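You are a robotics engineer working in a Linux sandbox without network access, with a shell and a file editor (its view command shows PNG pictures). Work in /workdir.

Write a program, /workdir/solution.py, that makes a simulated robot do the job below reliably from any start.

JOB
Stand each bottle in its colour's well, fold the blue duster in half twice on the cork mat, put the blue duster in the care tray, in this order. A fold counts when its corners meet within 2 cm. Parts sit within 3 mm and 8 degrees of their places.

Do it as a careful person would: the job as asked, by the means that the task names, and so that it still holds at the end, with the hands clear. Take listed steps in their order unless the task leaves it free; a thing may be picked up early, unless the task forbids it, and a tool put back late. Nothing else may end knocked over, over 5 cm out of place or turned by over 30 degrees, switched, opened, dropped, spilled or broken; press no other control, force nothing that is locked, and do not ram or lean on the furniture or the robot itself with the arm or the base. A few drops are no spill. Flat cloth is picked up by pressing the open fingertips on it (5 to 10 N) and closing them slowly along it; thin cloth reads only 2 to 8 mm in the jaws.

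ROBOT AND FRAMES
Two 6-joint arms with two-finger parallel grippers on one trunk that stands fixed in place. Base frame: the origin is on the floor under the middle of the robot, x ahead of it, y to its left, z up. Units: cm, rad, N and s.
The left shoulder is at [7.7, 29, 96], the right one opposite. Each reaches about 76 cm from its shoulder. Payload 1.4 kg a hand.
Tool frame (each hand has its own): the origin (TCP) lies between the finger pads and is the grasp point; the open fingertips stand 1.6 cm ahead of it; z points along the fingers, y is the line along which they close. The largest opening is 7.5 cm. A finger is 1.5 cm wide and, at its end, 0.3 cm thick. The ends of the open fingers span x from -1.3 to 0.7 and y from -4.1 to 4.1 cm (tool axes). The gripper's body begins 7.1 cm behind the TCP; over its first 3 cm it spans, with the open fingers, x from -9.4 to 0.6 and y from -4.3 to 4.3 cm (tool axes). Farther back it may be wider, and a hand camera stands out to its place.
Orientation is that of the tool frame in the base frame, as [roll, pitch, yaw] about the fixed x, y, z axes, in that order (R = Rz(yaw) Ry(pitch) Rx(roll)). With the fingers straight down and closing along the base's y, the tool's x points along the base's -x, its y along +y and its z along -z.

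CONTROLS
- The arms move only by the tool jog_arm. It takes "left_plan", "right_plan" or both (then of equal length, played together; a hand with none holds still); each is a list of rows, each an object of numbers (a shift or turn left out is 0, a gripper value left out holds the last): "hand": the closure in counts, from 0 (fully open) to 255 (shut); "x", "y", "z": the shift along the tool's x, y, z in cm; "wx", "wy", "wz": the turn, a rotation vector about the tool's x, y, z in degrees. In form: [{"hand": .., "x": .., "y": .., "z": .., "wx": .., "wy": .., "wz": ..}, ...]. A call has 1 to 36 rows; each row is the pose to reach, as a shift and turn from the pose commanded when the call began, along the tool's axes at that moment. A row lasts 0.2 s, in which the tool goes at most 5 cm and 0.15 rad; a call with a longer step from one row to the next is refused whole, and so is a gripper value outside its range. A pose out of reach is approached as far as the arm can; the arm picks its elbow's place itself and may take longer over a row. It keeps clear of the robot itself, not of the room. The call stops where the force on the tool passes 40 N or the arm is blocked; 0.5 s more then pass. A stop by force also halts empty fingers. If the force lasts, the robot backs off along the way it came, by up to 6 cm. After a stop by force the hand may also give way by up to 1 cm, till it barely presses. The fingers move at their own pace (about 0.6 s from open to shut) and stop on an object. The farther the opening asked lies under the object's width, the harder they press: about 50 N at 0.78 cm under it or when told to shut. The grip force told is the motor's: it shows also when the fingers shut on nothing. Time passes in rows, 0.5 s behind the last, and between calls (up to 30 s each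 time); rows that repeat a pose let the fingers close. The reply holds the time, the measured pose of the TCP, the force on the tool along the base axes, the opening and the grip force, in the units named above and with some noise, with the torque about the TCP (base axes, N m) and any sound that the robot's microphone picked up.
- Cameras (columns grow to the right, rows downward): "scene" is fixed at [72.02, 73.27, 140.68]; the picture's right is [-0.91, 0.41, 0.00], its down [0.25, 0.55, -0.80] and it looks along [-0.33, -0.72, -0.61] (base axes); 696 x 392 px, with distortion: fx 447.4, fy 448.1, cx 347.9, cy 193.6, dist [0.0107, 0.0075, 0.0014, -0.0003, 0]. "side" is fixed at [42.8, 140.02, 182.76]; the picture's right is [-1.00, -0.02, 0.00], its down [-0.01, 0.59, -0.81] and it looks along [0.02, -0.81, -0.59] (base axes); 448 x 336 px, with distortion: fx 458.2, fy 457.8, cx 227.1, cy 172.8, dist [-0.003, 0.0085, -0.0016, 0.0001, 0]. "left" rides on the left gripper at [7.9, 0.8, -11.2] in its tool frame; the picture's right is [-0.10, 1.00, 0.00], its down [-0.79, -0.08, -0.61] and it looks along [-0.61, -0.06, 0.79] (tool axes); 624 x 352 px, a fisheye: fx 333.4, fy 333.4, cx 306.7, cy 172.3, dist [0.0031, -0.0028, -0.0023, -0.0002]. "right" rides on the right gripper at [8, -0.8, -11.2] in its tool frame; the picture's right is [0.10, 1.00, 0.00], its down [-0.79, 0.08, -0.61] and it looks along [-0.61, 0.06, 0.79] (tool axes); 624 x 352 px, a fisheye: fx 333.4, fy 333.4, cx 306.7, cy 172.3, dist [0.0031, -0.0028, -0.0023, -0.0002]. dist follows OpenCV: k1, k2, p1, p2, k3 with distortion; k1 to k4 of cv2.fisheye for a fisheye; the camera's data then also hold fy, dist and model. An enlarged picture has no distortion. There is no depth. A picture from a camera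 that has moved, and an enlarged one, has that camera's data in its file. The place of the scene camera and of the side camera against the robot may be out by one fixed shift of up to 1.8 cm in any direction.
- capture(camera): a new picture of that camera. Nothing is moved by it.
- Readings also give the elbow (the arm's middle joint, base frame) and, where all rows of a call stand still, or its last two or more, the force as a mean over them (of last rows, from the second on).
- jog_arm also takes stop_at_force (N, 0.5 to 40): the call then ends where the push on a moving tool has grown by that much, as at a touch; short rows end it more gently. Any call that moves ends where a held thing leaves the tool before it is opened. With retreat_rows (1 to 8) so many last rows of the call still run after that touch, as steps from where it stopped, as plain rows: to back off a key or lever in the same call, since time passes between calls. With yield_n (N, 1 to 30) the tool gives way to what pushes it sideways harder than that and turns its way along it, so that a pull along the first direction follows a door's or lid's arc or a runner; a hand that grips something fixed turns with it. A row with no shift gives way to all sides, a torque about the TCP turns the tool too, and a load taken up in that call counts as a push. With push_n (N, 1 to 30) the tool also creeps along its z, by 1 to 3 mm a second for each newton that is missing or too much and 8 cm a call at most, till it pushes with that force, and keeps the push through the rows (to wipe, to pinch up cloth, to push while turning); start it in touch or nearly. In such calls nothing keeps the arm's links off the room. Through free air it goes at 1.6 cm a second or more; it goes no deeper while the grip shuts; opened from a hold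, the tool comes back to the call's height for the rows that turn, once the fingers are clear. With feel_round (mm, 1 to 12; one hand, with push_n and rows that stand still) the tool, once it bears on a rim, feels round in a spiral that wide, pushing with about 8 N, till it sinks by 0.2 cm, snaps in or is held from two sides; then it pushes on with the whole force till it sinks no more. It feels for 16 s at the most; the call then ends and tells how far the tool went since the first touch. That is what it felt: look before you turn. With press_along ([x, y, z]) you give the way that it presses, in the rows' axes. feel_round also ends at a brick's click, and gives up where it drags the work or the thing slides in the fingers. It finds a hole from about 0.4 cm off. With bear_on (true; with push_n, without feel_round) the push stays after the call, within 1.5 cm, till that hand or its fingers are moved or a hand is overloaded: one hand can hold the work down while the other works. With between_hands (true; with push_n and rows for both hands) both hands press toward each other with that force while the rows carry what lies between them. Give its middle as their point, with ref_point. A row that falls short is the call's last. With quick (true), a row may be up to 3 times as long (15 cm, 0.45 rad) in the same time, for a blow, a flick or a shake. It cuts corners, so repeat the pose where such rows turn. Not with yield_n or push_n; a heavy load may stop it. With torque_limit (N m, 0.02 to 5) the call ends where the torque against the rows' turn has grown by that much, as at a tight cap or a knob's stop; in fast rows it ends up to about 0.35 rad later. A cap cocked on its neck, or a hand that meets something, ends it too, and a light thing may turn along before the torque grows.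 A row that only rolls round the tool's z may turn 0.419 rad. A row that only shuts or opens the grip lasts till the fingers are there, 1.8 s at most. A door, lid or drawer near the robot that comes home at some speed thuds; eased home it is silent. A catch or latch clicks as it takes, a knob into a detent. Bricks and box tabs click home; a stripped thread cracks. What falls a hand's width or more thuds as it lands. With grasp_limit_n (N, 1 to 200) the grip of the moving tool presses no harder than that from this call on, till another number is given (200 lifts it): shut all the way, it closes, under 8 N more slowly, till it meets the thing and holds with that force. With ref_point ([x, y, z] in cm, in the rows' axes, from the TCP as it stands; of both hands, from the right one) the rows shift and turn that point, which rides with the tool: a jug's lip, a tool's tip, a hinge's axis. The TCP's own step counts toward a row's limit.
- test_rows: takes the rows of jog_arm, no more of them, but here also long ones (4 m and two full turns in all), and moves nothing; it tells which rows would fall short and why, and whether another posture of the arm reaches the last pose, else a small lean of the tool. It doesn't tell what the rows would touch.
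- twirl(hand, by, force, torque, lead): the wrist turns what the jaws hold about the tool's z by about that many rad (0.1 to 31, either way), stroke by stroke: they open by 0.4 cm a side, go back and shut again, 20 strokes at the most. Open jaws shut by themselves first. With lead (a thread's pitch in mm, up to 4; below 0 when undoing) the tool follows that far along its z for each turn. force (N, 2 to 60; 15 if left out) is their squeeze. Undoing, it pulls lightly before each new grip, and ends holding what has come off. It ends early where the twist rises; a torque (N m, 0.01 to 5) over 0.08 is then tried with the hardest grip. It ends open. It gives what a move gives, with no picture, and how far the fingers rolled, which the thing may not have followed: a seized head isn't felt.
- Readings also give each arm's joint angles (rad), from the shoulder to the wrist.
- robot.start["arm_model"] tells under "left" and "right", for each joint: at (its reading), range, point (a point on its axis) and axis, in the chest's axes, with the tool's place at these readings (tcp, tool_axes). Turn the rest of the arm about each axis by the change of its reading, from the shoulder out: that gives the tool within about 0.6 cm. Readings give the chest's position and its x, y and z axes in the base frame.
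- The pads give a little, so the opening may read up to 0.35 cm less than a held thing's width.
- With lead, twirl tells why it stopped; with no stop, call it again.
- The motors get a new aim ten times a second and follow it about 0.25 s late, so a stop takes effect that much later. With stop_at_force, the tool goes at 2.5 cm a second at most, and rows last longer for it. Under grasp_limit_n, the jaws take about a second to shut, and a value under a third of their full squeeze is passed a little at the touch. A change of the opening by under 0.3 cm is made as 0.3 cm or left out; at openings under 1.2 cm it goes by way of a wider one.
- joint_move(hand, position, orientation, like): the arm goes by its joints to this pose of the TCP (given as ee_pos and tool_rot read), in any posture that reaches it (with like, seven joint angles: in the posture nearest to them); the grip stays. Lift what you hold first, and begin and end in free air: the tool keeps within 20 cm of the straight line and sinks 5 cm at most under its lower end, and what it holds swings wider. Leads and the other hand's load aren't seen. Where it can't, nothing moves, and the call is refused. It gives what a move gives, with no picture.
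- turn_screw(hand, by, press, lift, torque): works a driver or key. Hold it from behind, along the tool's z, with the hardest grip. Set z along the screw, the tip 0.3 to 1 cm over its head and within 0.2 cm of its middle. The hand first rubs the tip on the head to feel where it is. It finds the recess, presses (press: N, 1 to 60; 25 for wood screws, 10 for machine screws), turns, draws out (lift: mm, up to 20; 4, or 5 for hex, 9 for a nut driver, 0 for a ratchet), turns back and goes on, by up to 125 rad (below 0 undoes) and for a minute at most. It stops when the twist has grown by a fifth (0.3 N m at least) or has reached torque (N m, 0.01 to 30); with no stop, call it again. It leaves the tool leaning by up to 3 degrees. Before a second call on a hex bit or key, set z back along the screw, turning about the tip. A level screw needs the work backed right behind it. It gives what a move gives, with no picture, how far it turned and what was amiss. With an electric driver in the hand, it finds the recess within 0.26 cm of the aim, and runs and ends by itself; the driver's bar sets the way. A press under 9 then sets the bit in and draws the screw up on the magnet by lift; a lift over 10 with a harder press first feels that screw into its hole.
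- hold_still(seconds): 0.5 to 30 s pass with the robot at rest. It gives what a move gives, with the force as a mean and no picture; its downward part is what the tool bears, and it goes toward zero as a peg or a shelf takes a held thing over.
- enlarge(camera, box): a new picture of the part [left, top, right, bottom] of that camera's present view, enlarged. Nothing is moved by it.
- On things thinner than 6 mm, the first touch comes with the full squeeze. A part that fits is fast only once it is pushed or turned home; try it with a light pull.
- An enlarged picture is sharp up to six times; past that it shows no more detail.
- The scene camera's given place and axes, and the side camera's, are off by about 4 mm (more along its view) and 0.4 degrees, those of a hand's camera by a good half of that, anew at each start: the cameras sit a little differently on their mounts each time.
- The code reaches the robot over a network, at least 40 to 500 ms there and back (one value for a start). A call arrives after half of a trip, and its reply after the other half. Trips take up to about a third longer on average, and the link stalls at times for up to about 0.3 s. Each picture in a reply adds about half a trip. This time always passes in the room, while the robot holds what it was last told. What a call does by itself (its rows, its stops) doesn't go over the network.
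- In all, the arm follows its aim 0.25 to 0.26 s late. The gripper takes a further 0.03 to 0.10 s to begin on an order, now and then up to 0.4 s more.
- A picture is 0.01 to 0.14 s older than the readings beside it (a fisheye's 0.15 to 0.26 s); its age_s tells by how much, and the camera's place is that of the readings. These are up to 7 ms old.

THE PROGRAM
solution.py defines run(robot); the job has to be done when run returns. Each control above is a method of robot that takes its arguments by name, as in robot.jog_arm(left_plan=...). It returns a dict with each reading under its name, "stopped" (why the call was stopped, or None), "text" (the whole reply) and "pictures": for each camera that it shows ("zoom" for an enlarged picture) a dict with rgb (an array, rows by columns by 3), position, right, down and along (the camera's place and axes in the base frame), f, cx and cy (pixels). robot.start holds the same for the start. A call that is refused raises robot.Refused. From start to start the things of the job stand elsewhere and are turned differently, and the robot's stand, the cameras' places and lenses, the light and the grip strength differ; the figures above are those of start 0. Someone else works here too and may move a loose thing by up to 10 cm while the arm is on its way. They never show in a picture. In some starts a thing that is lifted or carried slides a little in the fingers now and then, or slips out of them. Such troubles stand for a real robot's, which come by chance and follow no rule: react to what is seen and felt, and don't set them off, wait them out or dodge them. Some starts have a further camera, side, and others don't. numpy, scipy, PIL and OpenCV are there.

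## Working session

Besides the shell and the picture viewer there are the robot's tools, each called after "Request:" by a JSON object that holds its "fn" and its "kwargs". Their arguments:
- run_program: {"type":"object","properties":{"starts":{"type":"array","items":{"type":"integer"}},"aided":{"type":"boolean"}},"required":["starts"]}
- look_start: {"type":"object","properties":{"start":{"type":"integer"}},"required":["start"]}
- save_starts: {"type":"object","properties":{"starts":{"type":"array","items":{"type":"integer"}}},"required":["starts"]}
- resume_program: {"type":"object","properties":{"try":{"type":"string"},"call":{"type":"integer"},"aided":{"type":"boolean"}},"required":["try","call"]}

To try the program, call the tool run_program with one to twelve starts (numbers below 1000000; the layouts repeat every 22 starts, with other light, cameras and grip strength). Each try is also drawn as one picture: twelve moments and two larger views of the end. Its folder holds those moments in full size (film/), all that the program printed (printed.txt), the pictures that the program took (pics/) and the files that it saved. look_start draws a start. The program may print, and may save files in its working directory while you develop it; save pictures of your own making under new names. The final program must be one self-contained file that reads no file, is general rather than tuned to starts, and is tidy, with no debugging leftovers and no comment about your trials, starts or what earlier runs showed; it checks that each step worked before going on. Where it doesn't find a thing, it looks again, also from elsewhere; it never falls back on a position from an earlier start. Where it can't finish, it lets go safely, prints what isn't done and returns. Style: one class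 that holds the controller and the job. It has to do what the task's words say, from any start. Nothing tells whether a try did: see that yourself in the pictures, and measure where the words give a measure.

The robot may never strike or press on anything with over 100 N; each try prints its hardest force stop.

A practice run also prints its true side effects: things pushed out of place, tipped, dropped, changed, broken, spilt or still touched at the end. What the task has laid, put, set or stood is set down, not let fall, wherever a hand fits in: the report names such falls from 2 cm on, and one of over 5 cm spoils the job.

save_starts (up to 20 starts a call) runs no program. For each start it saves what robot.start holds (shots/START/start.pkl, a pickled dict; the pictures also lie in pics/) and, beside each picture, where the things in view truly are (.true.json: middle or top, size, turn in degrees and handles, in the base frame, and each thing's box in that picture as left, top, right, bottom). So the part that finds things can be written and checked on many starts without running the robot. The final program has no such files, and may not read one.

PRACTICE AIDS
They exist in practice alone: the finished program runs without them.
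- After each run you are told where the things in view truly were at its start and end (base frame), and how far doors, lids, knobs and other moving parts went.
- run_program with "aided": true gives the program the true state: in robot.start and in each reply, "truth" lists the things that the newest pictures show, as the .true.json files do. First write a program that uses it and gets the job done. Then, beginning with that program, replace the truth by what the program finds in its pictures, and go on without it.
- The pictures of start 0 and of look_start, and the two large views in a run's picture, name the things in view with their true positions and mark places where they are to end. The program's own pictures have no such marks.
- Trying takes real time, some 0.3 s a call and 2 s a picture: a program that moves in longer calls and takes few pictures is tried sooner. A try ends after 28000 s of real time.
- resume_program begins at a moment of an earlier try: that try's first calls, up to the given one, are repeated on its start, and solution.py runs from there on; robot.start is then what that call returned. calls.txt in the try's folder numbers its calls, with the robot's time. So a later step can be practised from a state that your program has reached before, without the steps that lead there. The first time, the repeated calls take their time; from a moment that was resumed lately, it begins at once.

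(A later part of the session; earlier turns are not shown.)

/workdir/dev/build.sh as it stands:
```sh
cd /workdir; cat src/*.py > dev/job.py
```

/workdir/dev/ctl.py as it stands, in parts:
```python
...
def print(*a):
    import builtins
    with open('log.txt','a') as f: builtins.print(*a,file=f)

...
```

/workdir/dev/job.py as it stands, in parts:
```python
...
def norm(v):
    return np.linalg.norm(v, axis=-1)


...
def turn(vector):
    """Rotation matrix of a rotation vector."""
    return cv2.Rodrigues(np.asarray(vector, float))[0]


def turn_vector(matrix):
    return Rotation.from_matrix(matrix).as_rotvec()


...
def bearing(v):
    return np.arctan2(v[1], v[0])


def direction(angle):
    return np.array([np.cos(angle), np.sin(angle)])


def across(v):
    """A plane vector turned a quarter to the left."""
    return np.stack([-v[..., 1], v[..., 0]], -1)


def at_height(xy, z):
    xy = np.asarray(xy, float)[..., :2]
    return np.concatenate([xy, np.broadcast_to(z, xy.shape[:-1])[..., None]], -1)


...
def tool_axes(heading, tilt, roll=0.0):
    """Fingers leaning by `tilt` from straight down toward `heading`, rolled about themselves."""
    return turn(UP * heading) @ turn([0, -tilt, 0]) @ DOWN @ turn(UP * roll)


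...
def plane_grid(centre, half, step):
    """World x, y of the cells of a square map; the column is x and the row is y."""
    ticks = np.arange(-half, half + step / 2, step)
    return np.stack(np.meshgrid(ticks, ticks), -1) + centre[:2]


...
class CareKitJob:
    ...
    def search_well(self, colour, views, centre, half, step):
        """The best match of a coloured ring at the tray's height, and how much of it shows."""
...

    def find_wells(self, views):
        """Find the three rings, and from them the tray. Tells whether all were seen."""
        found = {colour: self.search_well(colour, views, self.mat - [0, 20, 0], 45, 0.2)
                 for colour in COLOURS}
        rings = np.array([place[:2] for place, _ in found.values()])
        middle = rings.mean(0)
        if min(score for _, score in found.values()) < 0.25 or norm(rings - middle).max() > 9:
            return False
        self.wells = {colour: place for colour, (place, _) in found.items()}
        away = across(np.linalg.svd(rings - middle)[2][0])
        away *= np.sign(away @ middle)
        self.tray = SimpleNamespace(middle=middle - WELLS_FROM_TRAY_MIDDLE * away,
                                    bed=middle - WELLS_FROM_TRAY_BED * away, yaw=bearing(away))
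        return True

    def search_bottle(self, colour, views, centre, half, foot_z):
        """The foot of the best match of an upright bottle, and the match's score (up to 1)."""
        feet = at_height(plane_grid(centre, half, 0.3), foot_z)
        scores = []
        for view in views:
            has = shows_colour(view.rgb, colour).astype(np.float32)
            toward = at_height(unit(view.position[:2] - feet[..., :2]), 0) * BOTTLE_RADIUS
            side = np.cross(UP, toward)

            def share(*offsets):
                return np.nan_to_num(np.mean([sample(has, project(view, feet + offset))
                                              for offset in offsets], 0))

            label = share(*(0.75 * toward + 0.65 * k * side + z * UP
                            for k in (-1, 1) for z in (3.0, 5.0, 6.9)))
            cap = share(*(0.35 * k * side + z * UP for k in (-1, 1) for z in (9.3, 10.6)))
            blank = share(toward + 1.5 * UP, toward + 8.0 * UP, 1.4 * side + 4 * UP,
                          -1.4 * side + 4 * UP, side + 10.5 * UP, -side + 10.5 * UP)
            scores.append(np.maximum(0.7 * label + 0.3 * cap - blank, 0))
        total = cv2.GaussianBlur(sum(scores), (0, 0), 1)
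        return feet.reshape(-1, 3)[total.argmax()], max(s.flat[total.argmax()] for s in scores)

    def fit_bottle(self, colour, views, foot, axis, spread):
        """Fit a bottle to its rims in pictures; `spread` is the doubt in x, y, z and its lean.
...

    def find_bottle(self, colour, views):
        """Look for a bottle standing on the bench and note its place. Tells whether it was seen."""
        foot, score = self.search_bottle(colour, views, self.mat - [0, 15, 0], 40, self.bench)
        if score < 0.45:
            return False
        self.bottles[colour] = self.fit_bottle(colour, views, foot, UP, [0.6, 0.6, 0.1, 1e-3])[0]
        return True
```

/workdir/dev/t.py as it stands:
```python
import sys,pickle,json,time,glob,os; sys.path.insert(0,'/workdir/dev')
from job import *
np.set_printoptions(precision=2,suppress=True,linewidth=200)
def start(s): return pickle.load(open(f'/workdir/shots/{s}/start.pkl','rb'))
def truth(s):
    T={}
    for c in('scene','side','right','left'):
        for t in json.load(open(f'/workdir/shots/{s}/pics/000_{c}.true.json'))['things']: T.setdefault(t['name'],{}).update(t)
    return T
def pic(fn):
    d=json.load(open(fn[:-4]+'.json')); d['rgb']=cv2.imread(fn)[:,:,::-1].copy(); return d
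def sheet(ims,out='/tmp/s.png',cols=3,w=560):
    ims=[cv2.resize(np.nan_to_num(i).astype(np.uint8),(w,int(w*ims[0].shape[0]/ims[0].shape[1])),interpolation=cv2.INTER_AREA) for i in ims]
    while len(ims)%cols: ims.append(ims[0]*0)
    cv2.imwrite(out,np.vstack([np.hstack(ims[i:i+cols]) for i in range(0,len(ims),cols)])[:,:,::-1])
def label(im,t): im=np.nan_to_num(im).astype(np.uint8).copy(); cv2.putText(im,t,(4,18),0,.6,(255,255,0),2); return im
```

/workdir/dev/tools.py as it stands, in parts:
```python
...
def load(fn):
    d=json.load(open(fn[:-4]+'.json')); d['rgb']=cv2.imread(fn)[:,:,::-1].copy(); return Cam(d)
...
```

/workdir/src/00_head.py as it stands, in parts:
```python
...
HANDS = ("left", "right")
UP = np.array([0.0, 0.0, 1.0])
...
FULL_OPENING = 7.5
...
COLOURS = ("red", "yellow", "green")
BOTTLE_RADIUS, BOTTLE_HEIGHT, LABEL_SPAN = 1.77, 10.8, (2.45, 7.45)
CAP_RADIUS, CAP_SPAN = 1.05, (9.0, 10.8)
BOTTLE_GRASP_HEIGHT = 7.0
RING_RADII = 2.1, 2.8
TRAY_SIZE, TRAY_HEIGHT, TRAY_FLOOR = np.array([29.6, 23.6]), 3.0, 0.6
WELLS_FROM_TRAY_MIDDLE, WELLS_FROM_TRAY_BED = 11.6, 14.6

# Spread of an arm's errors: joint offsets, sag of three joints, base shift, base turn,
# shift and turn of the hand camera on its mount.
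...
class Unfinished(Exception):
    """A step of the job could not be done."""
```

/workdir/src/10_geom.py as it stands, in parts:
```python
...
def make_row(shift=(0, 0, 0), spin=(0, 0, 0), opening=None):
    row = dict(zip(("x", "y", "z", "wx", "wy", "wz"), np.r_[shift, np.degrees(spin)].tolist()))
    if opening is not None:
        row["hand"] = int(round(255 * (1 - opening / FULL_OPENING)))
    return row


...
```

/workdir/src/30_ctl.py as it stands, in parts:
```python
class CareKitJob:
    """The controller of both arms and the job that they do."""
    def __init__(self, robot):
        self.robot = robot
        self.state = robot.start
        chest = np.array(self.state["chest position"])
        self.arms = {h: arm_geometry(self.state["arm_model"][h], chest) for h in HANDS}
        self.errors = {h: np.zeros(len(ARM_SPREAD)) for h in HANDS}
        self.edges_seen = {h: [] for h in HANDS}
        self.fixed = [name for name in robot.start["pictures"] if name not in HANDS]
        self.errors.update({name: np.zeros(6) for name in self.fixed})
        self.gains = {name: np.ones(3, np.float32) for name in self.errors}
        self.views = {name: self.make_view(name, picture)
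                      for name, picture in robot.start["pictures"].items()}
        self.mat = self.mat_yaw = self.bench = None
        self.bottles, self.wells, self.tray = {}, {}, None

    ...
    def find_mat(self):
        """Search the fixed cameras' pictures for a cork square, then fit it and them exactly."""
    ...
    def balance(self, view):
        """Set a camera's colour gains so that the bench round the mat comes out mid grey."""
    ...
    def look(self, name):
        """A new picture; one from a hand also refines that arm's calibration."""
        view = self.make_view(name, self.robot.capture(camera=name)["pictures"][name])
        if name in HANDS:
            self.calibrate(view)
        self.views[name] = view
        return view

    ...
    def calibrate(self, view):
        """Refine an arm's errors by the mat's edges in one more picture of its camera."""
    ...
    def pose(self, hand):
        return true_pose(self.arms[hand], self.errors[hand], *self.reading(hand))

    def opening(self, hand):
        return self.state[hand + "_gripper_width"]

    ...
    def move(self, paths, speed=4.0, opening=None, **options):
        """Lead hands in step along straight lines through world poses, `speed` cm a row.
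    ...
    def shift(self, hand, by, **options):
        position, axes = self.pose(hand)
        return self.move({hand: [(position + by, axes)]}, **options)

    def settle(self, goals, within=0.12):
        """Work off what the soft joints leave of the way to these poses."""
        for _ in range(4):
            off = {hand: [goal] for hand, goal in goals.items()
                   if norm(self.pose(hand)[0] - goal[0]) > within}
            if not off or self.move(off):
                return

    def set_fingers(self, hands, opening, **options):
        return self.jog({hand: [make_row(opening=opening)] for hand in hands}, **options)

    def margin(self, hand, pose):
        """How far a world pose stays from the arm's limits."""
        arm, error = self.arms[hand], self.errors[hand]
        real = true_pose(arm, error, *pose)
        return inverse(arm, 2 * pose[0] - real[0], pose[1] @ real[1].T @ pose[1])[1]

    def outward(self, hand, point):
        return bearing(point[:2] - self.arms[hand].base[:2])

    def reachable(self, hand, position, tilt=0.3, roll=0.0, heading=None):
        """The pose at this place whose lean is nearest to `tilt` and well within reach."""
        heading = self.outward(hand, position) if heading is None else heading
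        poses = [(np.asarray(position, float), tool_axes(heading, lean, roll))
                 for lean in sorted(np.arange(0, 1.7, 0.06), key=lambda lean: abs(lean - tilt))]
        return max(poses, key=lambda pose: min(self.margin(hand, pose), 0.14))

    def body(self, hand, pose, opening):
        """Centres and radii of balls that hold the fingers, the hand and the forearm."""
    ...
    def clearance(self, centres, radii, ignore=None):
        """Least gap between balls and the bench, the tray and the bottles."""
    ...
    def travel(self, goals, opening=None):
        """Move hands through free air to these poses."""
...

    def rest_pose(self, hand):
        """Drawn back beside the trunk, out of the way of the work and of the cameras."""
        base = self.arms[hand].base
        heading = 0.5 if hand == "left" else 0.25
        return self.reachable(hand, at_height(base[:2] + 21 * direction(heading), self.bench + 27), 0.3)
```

```bash
cd /workdir && python3 - <<'E'
import re
s=open('src/40_bottles.py').read()
i=s.index('    def find_wells(self, views):'); j=s.index('    def search_bottle(')
s=s[:i]+s[j:]
i=s.index('    def find_bottle(self, colour, views):')
s=s[:i]+'''    def find_well(self, colour, views):
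        """Look for a well's ring and note its place. Tells whether it was seen."""
        place, score = self.search_well(colour, views, self.mat - [0, 20, 0], 45, 0.25)
        if score > 0.25:
            self.wells[colour] = self.search_well(colour, views, place, 0.5, 0.05)[0]
        return score > 0.25

    def find_bottle(self, colour, views):
        """Look for a standing bottle and note its place. Tells whether it was seen."""
        z = self.bench + TRAY_FLOOR * (colour in self.seated)
        foot, score = self.search_bottle(colour, views, self.mat - [0, 20, 0], 42, z)
        if score > 0.45:
            self.bottles[colour] = self.fit_bottle(colour, views, foot, UP, [0.6, 0.6, 0.2, 1e-3])[0]
        return score > 0.45

    def find_kit(self, views):
        """Find the bottles, the wells and from these the tray. Tells whether all were seen."""
        for colour in COLOURS:
            if not self.find_bottle(colour, views):
                return False
            if colour in self.seated:
                self.wells[colour] = at_height(self.bottles[colour], self.bench + TRAY_HEIGHT)
            elif not self.find_well(colour, views):
                return False
        rings = np.array(list(self.wells.values()))[:, :2]
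        middle = rings.mean(0)
        away = across(np.linalg.svd(rings - middle)[2][0])
        away *= np.sign(away @ middle)
        self.tray = SimpleNamespace(middle=middle - WELLS_FROM_TRAY_MIDDLE * away,
                                    bed=middle - WELLS_FROM_TRAY_BED * away, yaw=bearing(away))
        return norm(rings - middle).max() < 9

    def seek_kit(self):
        """Look for bottles and tray, from more and more places till all are found."""
        if self.find_kit([self.look(name) for name in self.fixed] + [self.views["right"]]):
            return
        for heading in (0.3, -0.1, 0.7):
            self.travel({"right": self.lookout("right", heading)}, FULL_OPENING)
            if self.find_kit([self.look(name) for name in (*self.fixed, "right")]):
                return
        raise Unfinished("a bottle or its well was not found")

    def room(self, pose, opening, colour):
        """Least gap between the right hand and all but one bottle, less for want of reach."""
        gap = self.clearance(*self.body("right", pose, opening), ignore=colour)
        return min(gap, 1.5) + 20 * min(self.margin("right", pose) - 0.12, 0)

    def best_hold(self, colour, foot, tilt):
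        """The roomiest pose of this lean round a bottle standing at `foot`, and its merit."""
        point, options = foot + BOTTLE_GRASP_HEIGHT * UP, []
        for aside in (0, 0.2, -0.2, 0.4, -0.4, 0.65, -0.65):
            axes = tool_axes(self.outward("right", point) + aside, tilt)
            places = point, point + CARRY_HEIGHT * UP, point - STAND_OFF * axes[:, 2]
            room = min(self.room((place, axes), BOTTLE_OPENING, colour) for place in places)
            options.append((room - 0.5 * abs(aside), (point, axes)))
        return max(options, key=lambda option: option[0])

    def plan_bottle(self, colour):
        """The best lean to take a bottle and to stand it in its well, and its merit."""
        feet = self.bottles[colour], at_height(self.wells[colour], self.bench + TRAY_FLOOR)
        return max((min(self.best_hold(colour, foot, tilt)[0] for foot in feet)
                    - 0.4 * abs(tilt - 0.45), tilt) for tilt in np.arange(0.15, 1.1, 0.1))

    def take_bottle(self, colour, tilt):
        """Come up to a bottle, look again, and grip it. Tells whether it is held."""
        point, axes = self.best_hold(colour, self.bottles[colour], tilt)[1]
        self.travel({"right": (point - STAND_OFF * axes[:, 2], axes)}, BOTTLE_OPENING)
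        expected, view = self.bottles[colour], self.look("right")
        if not self.find_bottle(colour, [view]) or norm(self.bottles[colour] - expected) > 1.5:
            return False
        point = at_height(self.bottles[colour], self.bench + BOTTLE_GRASP_HEIGHT)
        if self.move({"right": [(point, axes)]}, speed=2.5) is None:
            self.settle({"right": (point, axes)}, 0.25)
            self.set_fingers(["right"], 0, grasp_limit_n=BOTTLE_GRIP)
            if self.holds_bottle():
                del self.bottles[colour]
                return True
        self.let_go_of_bottle()
        return False

    def holds_bottle(self):
        return abs(self.opening("right") - 2 * BOTTLE_RADIUS) < 0.6

    def let_go_of_bottle(self):
        self.set_fingers(["right"], BOTTLE_OPENING - 0.5)
        self.shift("right", -STAND_OFF * self.pose("right")[1][:, 2])

    def carry_bottle(self, goal):
        """Take the held bottle to a pose, low over the bench and round what stands in the way."""
        start = self.pose("right")
        spin = turn_vector(start[1].T @ goal[1])
        vias = at_height(plane_grid((start[0] + goal[0]) / 2, 12, 4), goal[0][2]).reshape(-1, 3)
        ways = [[via] for via in sorted(vias, key=lambda p: norm(p - start[0]) + norm(p - goal[0]))]
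        ways.append([place + BOTTLE_HEIGHT * UP for place in (start[0], goal[0])])
        for way in ways:
            places = np.array([start[0], *way, goal[0]])
            parts = np.r_[0, np.cumsum(norm(np.diff(places, axis=0)))] + 1e-6
            path = [(np.array([np.interp(part, parts, values) for values in places.T]),
                     start[1] @ turn(spin * part / parts[-1]))
                    for part in np.linspace(0, parts[-1], int(parts[-1] / 2.5) + 2)[1:]]
            if all(self.clearance(pose[0][None] - 2 * UP, BOTTLE_RADIUS) > 1.2
                   and self.room(pose, 2 * BOTTLE_RADIUS, None) > 0.3 for pose in path[1:-1]):
                break
        return self.move({"right": path})

    def seat_bottle(self, colour, tilt):
        """Carry the held bottle to its well, put it in and let go."""
        foot_z, top_z = self.bench + TRAY_FLOOR, self.bench + TRAY_HEIGHT
        position, axes = self.pose("right")
        foot, axis = -BOTTLE_GRASP_HEIGHT * axes[2], axes[2]
        self.shift("right", CARRY_HEIGHT * UP, speed=2.5)
        point, upright = self.best_hold(colour, at_height(self.wells[colour], foot_z), tilt)[1]
        ahead = direction(self.tray.yaw)
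        before = at_height(point[:2] - 7 * ahead + 5 * across(ahead), position[2] + CARRY_HEIGHT)
        self.carry_bottle((before, upright))
        view = self.look("right")
        if not self.holds_bottle():
            return
        position, axes = self.pose("right")
        foot, axis, _ = self.fit_bottle(colour, [view], position + axes @ foot, axes @ axis,
                                        [0.5, 0.5, 0.7, 0.06])
        foot, axis = (foot - position) @ axes, axis @ axes
        self.find_well(colour, [view])
        upright = turn(np.cross(upright @ axis, UP)) @ upright
        over = (at_height(self.wells[colour], top_z + 0.7) - upright @ foot, upright)
        self.move({"right": [over]}, speed=2.5)
        self.settle({"right": over}, 0.1)
        self.note("over")
        self.shift("right", -1.7 * UP, speed=0.5, stop_at_force=12)
        self.note("in")
        self.shift("right", (foot_z - 0.15 - (self.pose("right")[0] + upright @ foot)[2]) * UP,
                   speed=0.6, stop_at_force=12)
        self.note("down")
        self.let_go_of_bottle()
        base, axis, share = self.fit_bottle(colour, [self.look("right")],
                                            at_height(self.wells[colour], foot_z), UP, [0.5, 0.5, 0.7, 0.06])
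        self.note("seated", base - self.wells[colour], axis, share)
        if share > 0.4 and base[2] < foot_z + 0.9 and norm((base - self.wells[colour])[:2]) < 0.8:
            self.seated.add(colour)

    def stand_bottles(self):
        for _ in range(9):
            self.seek_kit()
            plans = {colour: self.plan_bottle(colour) for colour in COLOURS if colour not in self.seated}
            if not plans:
                return
            colour = max(plans, key=lambda c: plans[c][0] - 0.02 * self.bottles[c][0])
            self.note("plans", plans)
            if self.take_bottle(colour, plans[colour][1]):
                self.seat_bottle(colour, plans[colour][1])
        raise Unfinished("a bottle could not be stood in its well")

'''
open('src/40_bottles.py','w').write(s)
s=open('src/30_ctl.py').read()
s=s.replace("self.bottles, self.wells, self.tray = {}, {}, None","self.bottles, self.wells, self.seated, self.tray = {}, {}, set(), None")
i=s.index('    def rest_pose(self, hand):')
s=s[:i]+'''    def lookout(self, hand, heading, out=22.0, height=23.0):
        """A pose near the shoulder from which the hand's camera overlooks the bench."""
        place = self.arms[hand].base[:2] + out * direction(heading)
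        return self.reachable(hand, at_height(place, self.bench + height), 0.0)

    def get_bearings(self):
        """Find the mat and calibrate the cameras and the arms by it."""
        self.find_mat()
        for hand in HANDS:
            self.calibrate(self.views[hand])
        for view in self.views.values():
            self.balance(view)
        toward = {hand: self.outward(hand, self.mat) for hand in HANDS}
        for left, right in (((toward["left"] - 0.2, 33, 17), (toward["right"] - 0.25, 36, 21)),
                            ((toward["left"] + 0.3, 22, 23), (toward["right"] - 0.5, 22, 23))):
            self.travel({"left": self.lookout("left", *left), "right": self.lookout("right", *right)})
            for hand in HANDS:
                self.look(hand)

    def note(self, *values):
        pass

'''
open('src/30_ctl.py','w').write(s)
s=open('src/00_head.py').read()
s=s.replace("BOTTLE_GRASP_HEIGHT = 7.0\n","")
s=s.replace("# Spread of an arm's","""# How a bottle is handled: height of the grip on it, opening of the fingers, their force in N,
# the hand's distance for a last look, and the lift that clears the tray's rim.
BOTTLE_GRASP_HEIGHT, BOTTLE_OPENING, BOTTLE_GRIP, STAND_OFF, CARRY_HEIGHT = 7.0, 6.0, 40, 8.5, 4.2

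# Spread of an arm's""")
open('src/00_head.py','w').write(s)
E
cat > dev/harness.py <<'E'
import sys,pickle,time,traceback,os; sys.path.insert(0,'/workdir/dev')
from job import *
np.set_printoptions(precision=2,suppress=True,linewidth=200)
def fmt(v):
    if isinstance(v,(float,np.floating)): return f'{v:.2f}'
    if isinstance(v,dict): return '{'+', '.join(f'{k}: {fmt(x)}' for k,x in v.items())+'}'
    if isinstance(v,(tuple,list)): return '('+', '.join(fmt(x) for x in v)+')'
    return str(v)
class Spy:
    def __init__(s,robot,n=0):
        s.r=robot; s.start=robot.start; s.Refused=robot.Refused; s.n=n; s.truth={}; s.f=open('log.txt','w'); s.t=0; s.see(robot.start)
    def see(s,rep):
        for t in rep.get('truth') or []: s.truth[t['name']]=dict(t,n=s.n)
    def __getattr__(s,name):
        def call(**k):
            s.n+=1
            rep=getattr(s.r,name)(**k); s.see(rep); s.t=rep.get('t',s.t)
            if name in('capture','enlarge'): s.f.write(f"  #{s.n} {name} {k['camera']}\n")
            else:
                hs=[h for h in HANDS if h+'_plan' in k or k.get('hand')==h] or HANDS
                o={a:b for a,b in k.items() if not a.endswith('_plan') and a!='press_along'}
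                s.f.write(f"  #{s.n} t{rep.get('t')} {name} n={len(k.get(hs[0]+'_plan',[]))} {o or ''} "+' | '.join(f"{h[0]} {rep[h+'_ee_pos']} F{rep[h+'_contact_force']} w{rep[h+'_gripper_width']}" for h in hs)+(f" STOP {rep['stopped']}" if rep.get('stopped') else '')+''.join(' SND '+l for l in rep['text'].split('\n') if 'sound' in l.lower() or 'hear' in l.lower())+'\n')
            s.f.flush(); return rep
        return call
class Dev(CareKitJob):
    def note(s,*v):
        s.robot.f.write(' '.join(fmt(x) for x in v)+'\n'); s.robot.f.flush()
    def T(s,name,key='centre'):
        return np.array(s.robot.truth[name][key],float)+s.off
    def get_bearings(s):
        super().get_bearings()
        s.off=s.mat-np.array(s.robot.truth['cork mat']['top']) if 'cork mat' in s.robot.truth else np.zeros(3)
    def save(s,tag=''):
        d={k:v for k,v in s.__dict__.items() if k!='robot'}
        d=pickle.loads(pickle.dumps(d))
        for v in list(d['views'].values()): v.rgb=v.rgb.astype(np.float16)
        for l in d['edges_seen'].values():
            for v,e in l:
                if not any(v is w for w in d['views'].values()): v.rgb=None
        d['state']={k:v for k,v in d['state'].items() if k!='pictures'}
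        pickle.dump((d,s.robot.n,s.robot.truth),open(f'ck{s.robot.n}{tag}.pkl','wb')); s.note('CHECKPOINT',s.robot.n,tag)
def restore(cls,fn,robot=None):
    d,n,truth=pickle.load(open(fn,'rb')); j=cls.__new__(cls); j.__dict__.update(d)
    for v in j.views.values(): v.rgb=v.rgb.astype(np.float32)
    if robot is not None: j.robot=Spy(robot,n); j.robot.truth={**truth,**j.robot.truth}
    else: j.robot=SimpleNamespace(truth=truth,f=sys.stdout,n=n)
    return j
def guarded(job,f):
    t=time.time()
    try: f(); job.note('END ok',job.robot.t,time.time()-t)
    except Exception: job.note(traceback.format_exc()); print(traceback.format_exc()[-400:])
E
cat > solution.py <<'E'
import sys; sys.path.insert(0,'/workdir/dev')
from harness import *
def run(robot):
    j=Dev(Spy(robot))
    def f():
        j.get_bearings(); j.save(); j.stand_bottles(); j.save()
    guarded(j,f)
E
sh dev/build.sh; cd dev; cat > /tmp/plan.py <<'E'
import sys; sys.path.insert(0,'/workdir/dev')
from t import *
for s in range(22):
    st=start(s); j=CareKitJob(SimpleNamespace(start=st)); t0=time.time()
    j.find_mat()
    for h in HANDS: j.calibrate(j.views[h])
    for v in j.views.values(): j.balance(v)
    t1=time.time()
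    ok=j.find_kit([j.views[n] for n in j.fixed+['right']]); t2=time.time()
    out=[]
    while len(j.seated)<3:
        plans={c:j.plan_bottle(c) for c in COLOURS if c not in j.seated}
        c=max(plans,key=lambda c:plans[c][0]-0.02*j.bottles[c][0]); out.append((c,j.bottles[c][:2].round().tolist(),np.round(plans[c],2).tolist()))
        j.seated.add(c); j.bottles[c]=at_height(j.wells[c],j.bench+.6)
    print(s,ok,out,round(t1-t0,1),round(t2-t1,1),round(time.time()-t2,1))
E
python3 /tmp/plan.py
```

```text
0 True [('red', [35.0, -5.0], [1.5, 0.45]), ('yellow', [47.0, -2.0], [1.5, 0.45]), ('green', [61.0, -4.0], [1.1, 0.65])] 0.9 1.2 0.9
1 True [('green', [36.0, -8.0], [1.5, 0.45]), ('red', [56.0, -8.0], [1.47, 0.45]), ('yellow', [50.0, -5.0], [1.19, 0.55])] 0.8 1.2 0.9
2 True [('green', [38.0, -5.0], [1.5, 0.45]), ('red', [50.0, -4.0], [1.5, 0.45]), ('yellow', [67.0, -3.0], [0.75, 1.05])] 0.8 1.1 0.9
3 True [('green', [28.0, -6.0], [1.5, 0.45]), ('red', [37.0, -9.0], [1.5, 0.45]), ('yellow', [60.0, -8.0], [1.15, 0.55])] 0.8 1.3 0.9
4 True [('green', [36.0, -2.0], [1.46, 0.55]), ('red', [43.0, -5.0], [1.46, 0.55]), ('yellow', [56.0, -5.0], [1.19, 0.55])] 0.8 1.2 0.9
5 True [('red', [35.0, -19.0], [1.5, 0.45]), ('green', [44.0, -18.0], [1.5, 0.45]), ('yellow', [66.0, -20.0], [1.1, 0.65])] 0.8 1.2 0.9
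6 True [('red', [32.0, -13.0], [1.5, 0.45]), ('green', [39.0, -15.0], [1.5, 0.45]), ('yellow', [58.0, -14.0], [1.18, 0.45])] 0.8 1.2 0.9
7 True [('red', [40.0, -7.0], [1.5, 0.45]), ('yellow', [48.0, -7.0], [1.4, 0.45]), ('green', [58.0, -8.0], [1.4, 0.45])] 0.8 1.3 0.9
8 True [('red', [30.0, -12.0], [1.5, 0.45]), ('green', [37.0, -13.0], [1.5, 0.45]), ('yellow', [50.0, -13.0], [1.18, 0.45])] 0.8 1.2 0.9
9 True [('red', [30.0, -8.0], [1.5, 0.45]), ('green', [47.0, -8.0], [1.5, 0.45]), ('yellow', [53.0, -8.0], [1.27, 0.45])] 0.8 1.3 0.9
10 True [('red', [26.0, -8.0], [1.5, 0.45]), ('green', [34.0, -7.0], [1.5, 0.45]), ('yellow', [40.0, -8.0], [1.26, 0.55])] 0.9 1.3 0.9
11 True [('yellow', [34.0, -11.0], [1.5, 0.45]), ('red', [40.0, -12.0], [1.4, 0.45]), ('green', [67.0, -16.0], [1.06, 0.75])] 0.8 1.2 0.9
12 True [('red', [40.0, -4.0], [1.5, 0.45]), ('yellow', [48.0, -3.0], [1.42, 0.25]), ('green', [54.0, -2.0], [1.4, 0.45])] 0.8 1.2 0.9
13 True [('red', [31.0, -12.0], [1.46, 0.55]), ('green', [38.0, -15.0], [1.5, 0.45]), ('yellow', [53.0, -13.0], [1.18, 0.45])] 0.8 1.2 0.9
14 True [('green', [32.0, -10.0], [1.5, 0.45]), ('red', [44.0, -9.0], [1.5, 0.45]), ('yellow', [53.0, -11.0], [1.26, 0.55])] 0.8 1.2 0.9
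15 True [('red', [24.0, -19.0], [1.5, 0.45]), ('green', [46.0, -19.0], [1.5, 0.45]), ('yellow', [59.0, -19.0], [1.3, 0.45])] 0.8 1.2 0.9
16 True [('yellow', [38.0, -4.0], [1.5, 0.45]), ('red', [45.0, -3.0], [1.33, 0.55]), ('green', [54.0, -3.0], [1.26, 0.55])] 0.8 1.2 0.9
17 True [('yellow', [28.0, -15.0], [1.5, 0.45]), ('green', [37.0, -15.0], [1.35, 0.35]), ('red', [61.0, -17.0], [1.4, 0.45])] 0.8 1.2 0.9
18 True [('red', [28.0, -19.0], [1.5, 0.45]), ('green', [36.0, -20.0], [1.5, 0.45]), ('yellow', [42.0, -20.0], [1.27, 0.45])] 0.9 1.2 0.9
19 True [('red', [25.0, -5.0], [1.5, 0.45]), ('green', [34.0, -4.0], [1.5, 0.45]), ('yellow', [53.0, -3.0], [1.28, 0.45])] 0.8 1.2 0.9
20 True [('red', [28.0, -14.0], [1.5, 0.45]), ('green', [39.0, -15.0], [1.5, 0.45]), ('yellow', [47.0, -12.0], [1.3, 0.45])] 0.8 1.2 0.9
21 True [('green', [37.0, -17.0], [1.46, 0.55]), ('red', [46.0, -19.0], [1.46, 0.55]), ('yellow', [57.0, -20.0], [1.14, 0.55])] 0.8 1.3 0.9
```

Request:
{"fn": "run_program", "kwargs": {"starts": [0,2], "aided": true}}

```text
start 0: the program ran to its end; ended at 142 s after 100 calls; force stops 0; side effects: none; picture: runs/008_start0/film.png
truly, at the start (base frame, cm): polish bottle middle [60.3, -3.1, 79.4], turned 21.0 degrees; fret oil bottle middle [45.8, -1.0, 79.4], turned -101.0 degrees; cleaner bottle middle [34.6, -4.4, 79.4], turned -170.0 degrees; blue duster middle [57.3, 24.2, 76.6], its own corners [[60.4, 27.3, 74.4], [51.8, 30.9, 74.4], [59.2, 29.1, 75.8], [55.2, 12.4, 74.4]], 18% lying open; cork mat top [53.0, 22.5, 74.3], turned -90.0 degrees; care tray top [44.0, -20.0, 74.6], turned -90.0 degrees; care tray middle [47.0, -20.0, 75.5], turned -90.0 degrees
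truly, at the end (base frame, cm): polish bottle middle [60.9, -11.0, 82.4], turned 48.0 degrees; fret oil bottle middle [58.5, -19.9, 80.0], turned -114.0 degrees; cleaner bottle middle [58.6, -27.4, 80.0], turned 152.0 degrees; blue duster middle [57.3, 24.2, 76.6], its own corners [[60.4, 27.3, 74.4], [51.8, 30.9, 74.4], [59.2, 29.1, 75.8], [55.2, 12.4, 74.4]], 18% lying open; cork mat top [53.0, 22.5, 74.3], turned -90.0 degrees; care tray top [44.0, -20.0, 74.6], turned -90.0 degrees; care tray middle [47.0, -20.0, 75.5], turned -90.0 degrees; yellow plug middle [37.2, 55.2, 74.6], turned 90.0 degrees; red plug middle [42.0, 54.2, 74.6], turned 90.0 degrees; green plug middle [46.8, 57.6, 74.6], turned 90.0 degrees; white plug middle [51.6, 55.0, 74.6], turned 90.0 degrees
arded
    try: f(); job.note('END ok',job.robot.t,time.time()-t)
         ~^^
  File "solution.py", line 6, in f
    j.get_bearings(); j.save(); j.stand_bottles(); j.save()
                                ~~~~~~~~~~~~~~~^^
  File "/workdir/dev/job.py", line 834, in stand_bottles
    raise Unfinished("a bottle could not be stood in its well")
job.Unfinished: a bottle could not be stood in its well

start 2: the program ran to its end; ended at 111 s after 111 calls; force stops 0; side effects: none; picture: runs/008_start2/film.png
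truly, at the start (base frame, cm): polish bottle middle [38.9, -4.5, 79.4], turned -165.0 degrees; fret oil bottle middle [68.2, -3.2, 79.4], turned 66.0 degrees; cleaner bottle middle [50.7, -3.7, 79.4], turned -107.0 degrees; blue duster middle [51.1, 23.3, 76.3], its own corners [[55.8, 24.5, 74.4], [50.4, 32.4, 74.4], [57.0, 26.4, 76.4], [45.1, 11.9, 74.4]], 22% lying open; cork mat top [53.0, 22.5, 74.3], turned -90.0 degrees; care tray top [44.0, -20.0, 74.6], turned -90.0 degrees; care tray middle [47.0, -20.0, 75.5], turned -90.0 degrees; red plug middle [42.0, 54.2, 74.6], turned 90.0 degrees; yellow plug middle [37.2, 55.2, 74.6], turned 90.0 degrees
truly, at the end (base frame, cm): polish bottle middle [58.6, -12.6, 80.0], turned 175.0 degrees; fret oil bottle middle [68.2, -3.2, 79.4], turned 66.0 degrees; cleaner bottle middle [49.2, -26.7, 76.4], turned 55.0 degrees; blue duster middle [51.1, 23.3, 76.3], its own corners [[55.8, 24.5, 74.4], [50.4, 32.4, 74.4], [57.0, 26.4, 76.4], [45.1, 11.9, 74.4]], 22% lying open; cork mat top [53.0, 22.5, 74.3], turned -90.0 degrees; care tray top [44.0, -20.0, 74.6], turned -90.0 degrees; care tray middle [47.0, -20.0, 75.5], turned -90.0 degrees; yellow plug middle [37.2, 55.2, 74.6], turned 90.0 degrees; red plug middle [42.0, 54.2, 74.6], turned 90.0 degrees; green plug middle [46.8, 57.6, 74.6], turned 90.0 degrees; white plug middle [51.6, 55.0, 74.6], turned 90.0 degrees
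arded
    try: f(); job.note('END ok',job.robot.t,time.time()-t)
         ~^^
  File "solution.py", line 6, in f
    j.get_bearings(); j.save(); j.stand_bottles(); j.save()
                                ~~~~~~~~~~~~~~~^^
  File "/workdir/dev/job.py", line 834, in stand_bottles
    raise Unfinished("a bottle could not be stood in its well")
job.Unfinished: a bottle could not be stood in its well
```

```bash
cd /workdir && cut -c1-220 runs/008_start0/log.txt | head -95
```

```text
  #1 t3.3 jog_arm n=8  l [35.73, 17.98, 91.4] F[-0.9, -0.3, 0.1] w7.5 | r [35.68, -9.58, 95.07] F[0.3, 0.9, 0.7] w7.5
  #2 capture left
  #3 capture right
  #4 t6.9 jog_arm n=6  l [26.9, 33.56, 96.96] F[1.1, -0.3, -0.5] w7.5 | r [26.83, -22.06, 97.74] F[0.4, 0.1, 0.1] w7.5
  #5 capture left
  #6 capture right
CHECKPOINT 6 
  #7 capture scene
  #8 capture side
plans {red: (1.50, 0.45), yellow: (1.50, 0.45), green: (1.42, 0.65)}
  #9 t13.7 jog_arm n=8  r [32.34, -7.06, 88.88] F[0.3, -0.9, -0.3] w6.0
  #10 capture right
  #11 t16.5 jog_arm n=4  r [34.43, -4.18, 80.83] F[-0.8, 0.0, -0.1] w6.0
  #12 t17.7 jog_arm n=1  r [34.81, -4.0, 81.15] F[-0.1, -0.3, 0.6] w6.0
  #13 t19.4 jog_arm n=1 {'grasp_limit_n': 40} r [34.81, -4.0, 81.15] F[-0.9, -0.3, 0.1] w3.49
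  #14 t20.7 jog_arm n=2  r [34.64, -4.37, 84.68] F[0.5, 0.4, -1.1] w3.49
  #15 t23.6 jog_arm n=10  r [51.43, -21.86, 85.78] F[-1.1, 0.3, -1.4] w3.49
  #16 capture right
  #17 t26.0 jog_arm n=4  r [58.82, -27.71, 84.49] F[-2.5, 0.5, -1.2] w3.49
  #18 t27.1 jog_arm n=1  r [58.86, -27.59, 84.59] F[0.4, 0.9, -0.6] w3.49
  #19 t28.2 jog_arm n=1  r [58.91, -27.39, 84.49] F[-0.4, -0.1, -0.8] w3.49
  #20 t29.4 jog_arm n=1  r [58.86, -27.37, 84.45] F[1.0, -0.8, -0.3] w3.49
  #21 t30.5 jog_arm n=1  r [58.71, -27.53, 84.48] F[0.7, 0.6, -1.3] w3.49
over
  #22 t32.2 jog_arm n=4 {'stop_at_force': 12} r [58.85, -27.41, 83.55] F[0.8, 0.5, -0.6] w3.49
in
  #23 t33.9 jog_arm n=4 {'stop_at_force': 12} r [58.84, -27.38, 81.64] F[-1.5, 0.6, 2.4] w3.49
down
  #24 t35.2 jog_arm n=1  r [58.84, -27.37, 81.51] F[0.0, 0.0, 0.3] w5.49
  #25 t36.8 jog_arm n=3  r [55.7, -27.72, 88.72] F[0.4, 0.4, -0.7] w5.49
  #26 capture right
seated [ 0.05 -0.05 -2.38] [-0.    0.01  1.  ] 0.81
  #27 capture scene
  #28 capture side
plans {yellow: (1.40, 0.45), green: (1.42, 0.65)}
  #29 t42.5 jog_arm n=8  r [42.98, -2.83, 89.42] F[1.4, 0.9, 1.6] w6.0
  #30 capture right
  #31 t45.2 jog_arm n=4  r [45.4, -0.83, 81.14] F[-0.9, -0.4, 0.2] w6.0
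  #32 t46.4 jog_arm n=1  r [46.03, -0.52, 81.21] F[-0.9, -0.5, 0.3] w6.0
  #33 t48.5 jog_arm n=1 {'grasp_limit_n': 40} r [45.99, -0.52, 81.09] F[0.5, 0.4, -0.3] w3.46
  #34 t49.8 jog_arm n=2  r [45.77, -0.7, 84.64] F[0.0, 0.9, -2.1] w3.46
  #35 t52.3 jog_arm n=7  r [51.8, -14.69, 85.42] F[-0.5, 0.1, -1.1] w3.46
  #36 capture right
  #37 t55.3 jog_arm n=4  r [59.39, -19.38, 84.43] F[-2.2, -0.9, -0.5] w3.46
  #38 t56.4 jog_arm n=1  r [59.19, -19.4, 84.17] F[-1.7, 0.0, -0.2] w3.46
over
  #39 t58.0 jog_arm n=4 {'stop_at_force': 12} r [58.9, -19.54, 82.52] F[0.4, -0.4, -1.0] w3.46
in
  #40 t59.6 jog_arm n=3 {'stop_at_force': 12} r [58.97, -19.5, 81.58] F[-2.2, -0.9, 3.3] w3.46
down
  #41 t60.9 jog_arm n=1  r [59.0, -19.5, 81.32] F[-0.1, 0.1, -0.2] w5.46
  #42 t62.4 jog_arm n=3  r [55.95, -20.62, 88.71] F[1.5, -0.4, 0.0] w5.46
  #43 capture right
seated [ 0.13  0.14 -2.39] [-0.01 -0.02  1.  ] 0.72
  #44 capture scene
  #45 capture side
plans {green: (1.09, 0.65)}
  #46 t67.7 jog_arm n=6  r [55.48, -5.38, 88.73] F[-1.4, 0.0, 0.1] w5.96
  #47 capture right
  #48 t70.7 jog_arm n=4  r [60.46, -2.73, 81.02] F[-2.8, -1.8, -0.2] w5.96
  #49 t71.8 jog_arm n=1  r [60.55, -2.57, 81.36] F[-0.6, -0.2, 0.2] w5.96
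  #50 t73.6 jog_arm n=1 {'grasp_limit_n': 40} r [60.5, -2.47, 81.22] F[-0.4, 0.3, 0.3] w3.46
  #51 t74.9 jog_arm n=2  r [59.91, -2.82, 84.23] F[0.7, 0.8, -1.0] w3.46
  #52 t76.6 jog_arm n=4  r [51.61, -7.05, 85.36] F[1.8, -0.2, -1.3] w3.46
  #53 capture right
  #54 t79.3 jog_arm n=4  r [59.41, -11.56, 84.66] F[-2.8, -0.8, -0.5] w3.46
  #55 t80.5 jog_arm n=1  r [59.29, -11.74, 84.24] F[-2.3, -0.8, -1.2] w3.46
over
  #56 t82.2 jog_arm n=4 {'stop_at_force': 12} r [59.89, -11.47, 84.0] F[1.3, 0.1, 3.1] w3.46
in
  #57 t84.3 jog_arm n=6 {'stop_at_force': 12} r [60.9, -10.7, 83.81] F[-0.6, -1.0, 8.1] w3.46
down
  #58 t85.6 jog_arm n=1  r [59.4, -11.45, 79.69] F[-0.4, -0.4, 0.7] w5.47
  #59 t87.0 jog_arm n=3  r [56.78, -15.69, 86.52] F[2.1, -0.1, -1.4] w5.47
  #60 capture right
seated [-0.56 -0.84 -3.  ] [0.08 0.07 0.99] 0.30
  #61 capture scene
  #62 capture side
  #63 t92.2 jog_arm n=8  r [26.85, -22.65, 97.08] F[1.2, 0.4, 0.4] w7.47
  #64 capture scene
  #65 capture side
  #66 capture right
plans {green: (1.35, 0.45)}
  #67 t98.1 jog_arm n=8  r [56.95, -16.49, 89.8] F[-2.4, -0.6, -0.7] w5.97
  #68 capture right
  #69 capture scene
  #70 capture side
plans {green: (1.24, 0.45)}
  #71 t102.9 jog_arm n=2  r [57.71, -17.38, 88.79] F[0.3, 0.0, -0.6] w5.97
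  #72 capture right
  #73 capture scene
  #74 capture side
  #75 t108.1 jog_arm n=8  r [26.77, -22.82, 97.04] F[2.2, 0.4, 0.5] w7.47
  #76 capture scene
  #77 capture side
```

```bash
cd /workdir && cut -c1-220 runs/008_start2/log.txt | sed -n 30,100p
```

```text
  #25 capture right
seated [-0.01 -0.03 -2.38] [0.01 0.01 1.  ] 0.81
  #26 capture scene
  #27 capture side
plans {red: (1.50, 0.45), yellow: (1.02, 0.85)}
  #28 t30.2 jog_arm n=4  r [47.24, -5.21, 88.69] F[-0.9, 0.4, 0.0] w5.97
  #29 capture right
  #30 t32.2 jog_arm n=4  r [50.6, -2.86, 81.38] F[-1.3, -1.7, 0.6] w5.97
  #31 t33.0 jog_arm n=1  r [50.63, -2.83, 81.02] F[-0.6, 0.2, 1.0] w5.97
  #32 t34.6 jog_arm n=1 {'grasp_limit_n': 40} r [50.59, -2.88, 80.75] F[-0.5, -2.0, 0.9] w3.48
  #33 t35.5 jog_arm n=2  r [50.2, -3.1, 84.07] F[-0.5, -0.4, -2.1] w3.48
  #34 t37.8 jog_arm n=8  r [51.57, -22.17, 85.08] F[-0.4, 0.2, -0.7] w3.48
  #35 capture right
  #36 t39.7 jog_arm n=4  r [58.93, -27.64, 84.14] F[-1.3, -0.2, -0.8] w3.48
  #37 t40.5 jog_arm n=1  r [58.98, -27.82, 83.66] F[-1.3, 0.7, -1.4] w3.48
  #38 t41.3 jog_arm n=1  r [58.95, -27.76, 83.71] F[-0.5, -0.2, -0.7] w3.48
over
  #39 t42.7 jog_arm n=4 {'stop_at_force': 12} r [59.75, -27.71, 83.52] F[-0.8, -0.6, 5.9] w3.48
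in
  #40 t44.7 jog_arm n=6 {'stop_at_force': 12} r [59.53, -27.61, 83.68] F[1.9, 0.0, -0.9] w3.48 STOP stopped in row 6 (right hand): the force on the tool changed by as much as was asked; the commanded pose now lies on the
down
  #41 t45.7 jog_arm n=1  r [59.61, -27.72, 83.29] F[-0.7, 0.8, -0.1] w5.47
  #42 t46.9 jog_arm n=3  r [56.07, -27.88, 90.89] F[2.0, 0.2, 0.2] w5.47
  #43 capture right
seated [ 0.13 -0.43 -2.32] [0.   0.06 1.  ] 0.07
  #44 capture scene
  #45 capture side
  #46 t50.2 jog_arm n=8  r [27.58, -23.54, 96.75] F[1.1, 0.4, 0.2] w7.47
  #47 capture scene
  #48 capture side
  #49 capture right
  #50 t52.7 jog_arm n=4  r [28.35, -32.68, 96.66] F[-1.0, 0.4, -0.6] w7.47
  #51 capture scene
  #52 capture side
  #53 capture right
  #54 t56.1 jog_arm n=8  r [23.88, -15.69, 96.9] F[0.0, -0.5, -0.2] w7.47
  #55 capture scene
  #56 capture side
  #57 capture right
plans {red: (1.50, 0.45), yellow: (1.20, 0.95)}
  #58 t60.6 jog_arm n=8  r [46.22, -27.4, 88.25] F[0.8, -0.3, 0.8] w6.02
  #59 capture right
  #60 capture scene
  #61 capture side
  #62 t64.1 jog_arm n=8  r [28.07, -23.69, 96.71] F[-0.5, 0.5, 1.2] w7.5
  #63 capture scene
  #64 capture side
  #65 capture right
  #66 t66.7 jog_arm n=4  r [28.44, -32.47, 96.48] F[1.1, 0.0, 0.5] w7.5
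  #67 capture scene
  #68 capture side
  #69 capture right
plans {red: (1.50, 0.45), yellow: (1.20, 0.95)}
  #70 t71.1 jog_arm n=8  r [46.31, -27.77, 87.63] F[-1.0, 0.2, 0.1] w6.0
  #71 capture right
  #72 capture scene
  #73 capture side
plans {red: (1.50, 0.45), yellow: (1.20, 0.95)}
  #74 t74.4 jog_arm n=2  r [46.64, -27.42, 88.15] F[1.3, -0.6, 0.2] w6.0
  #75 capture right
  #76 t76.6 jog_arm n=4  r [49.64, -27.25, 80.96] F[-1.8, -0.6, -0.1] w6.0
  #77 t79.2 jog_arm n=1 {'grasp_limit_n': 40} r [49.68, -27.25, 80.97] F[-0.7, -0.1, 0.1] w0.0
  #78 t80.4 jog_arm n=1  r [49.68, -27.25, 80.97] F[-0.5, 0.8, 0.4] w5.47
  #79 t81.5 jog_arm n=3  r [45.94, -27.52, 88.44] F[1.0, -0.4, 0.7] w5.47
  #80 capture scene
  #81 capture side
plans {red: (1.50, 0.45), yellow: (1.20, 0.95)}
  #82 t84.2 jog_arm n=2  r [45.45, -26.45, 88.26] F[1.3, 0.7, 0.5] w5.99
  #83 capture right
  #84 capture scene
  #85 capture side
```

```bash
cd /workdir/dev && ls ../runs/008_start0/pics | grep right.png | tr '\n' ' '; python3 - <<'E'
from t import *
fs=['008_start0/pics/'+f for f in sorted(os.listdir('/workdir/runs/008_start0/pics')) if f.endswith('right.png')][3:12]
sheet([label(pic('/workdir/runs/'+f)['rgb'],f[-13:]) for f in fs],cols=3,w=530)
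E
```

```text
000_right.png 003_right.png 007_right.png 011_right.png 019_right.png 031_right.png 035_right.png 043_right.png 051_right.png 055_right.png 063_right.png 071_right.png 078_right.png 081_right.png 085_right.png 091_right.png 093_right.png 100_right.png 102_right.png 106_right.png 112_right.png 114_right.png 
```

View /tmp/s.png

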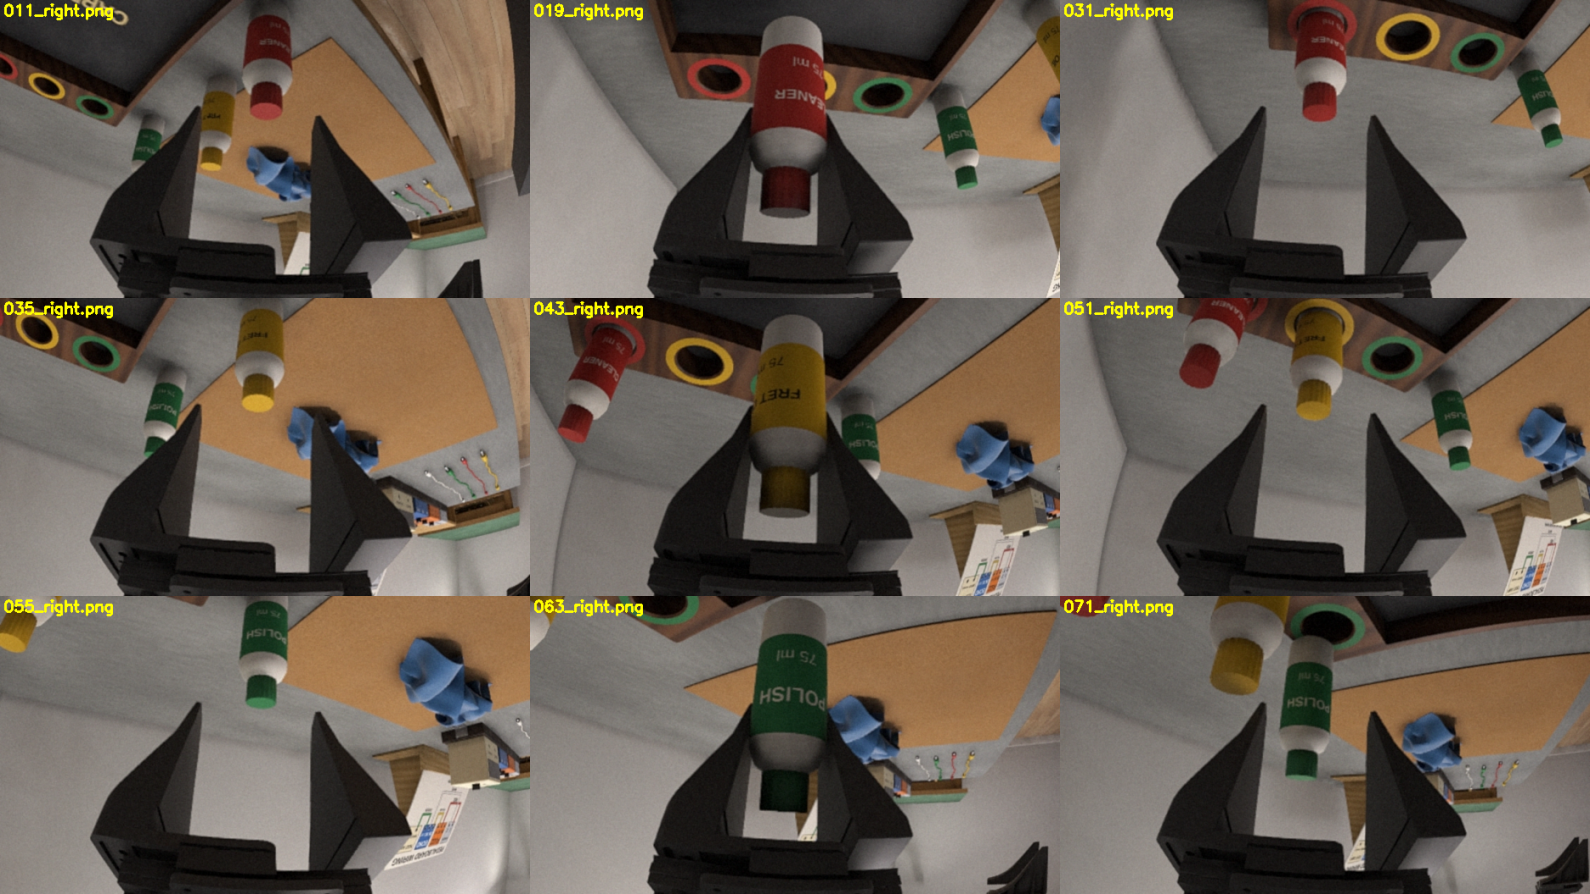

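```bash
cd /workdir && python3 - <<'E'
s=open('dev/harness.py').read()
s=s.replace("s.t=0; s.see(robot.start)","s.t=0; s.see(robot.start); s.calls=[('start',{},{k:v for k,v in robot.start.items() if k!='pictures'})]")
s=s.replace("            if name in('capture','enlarge'): s.f.write","            s.calls.append((name,k,{a:b for a,b in rep.items() if a!='pictures'}))\n            if name in('capture','enlarge'): s.f.write")
s=s.replace("    except Exception: job.note(traceback.format_exc()); print(traceback.format_exc()[-400:])","    except Exception: job.note(traceback.format_exc()); print(traceback.format_exc()[-200:])\n    pickle.dump(job.robot.calls,open('calls.pkl','wb'))")
open('dev/harness.py','w').write(s)
E
cat > solution.py <<'E'
import sys; sys.path.insert(0,'/workdir/dev')
from harness import *
def run(robot):
    j=Dev(Spy(robot))
    def f():
        j.find_mat()
        rng=np.random.default_rng(1)
        for k in range(6):
            g={h:j.reachable(h,at_height(j.arms[h].base[:2]+rng.uniform(28,58)*direction(rng.uniform(-.1,.2)*(1 if h=='right' else -1)),rng.uniform(90,96)),rng.uniform(.1,.6),rng.uniform(-.5,.5)) for h in HANDS}
            j.travel(g)
            for i in range(7):
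                d=rng.normal(size=3)*rng.choice([.2,.5,1.2])
                j.jog({h:[make_row(d,rng.normal(size=3)*.01)]*(1 if i%3 else 5) for h in HANDS})
            j.state=j.robot.hold_still(seconds=2)
    guarded(j,f)
E
```

```text
(no output)
```

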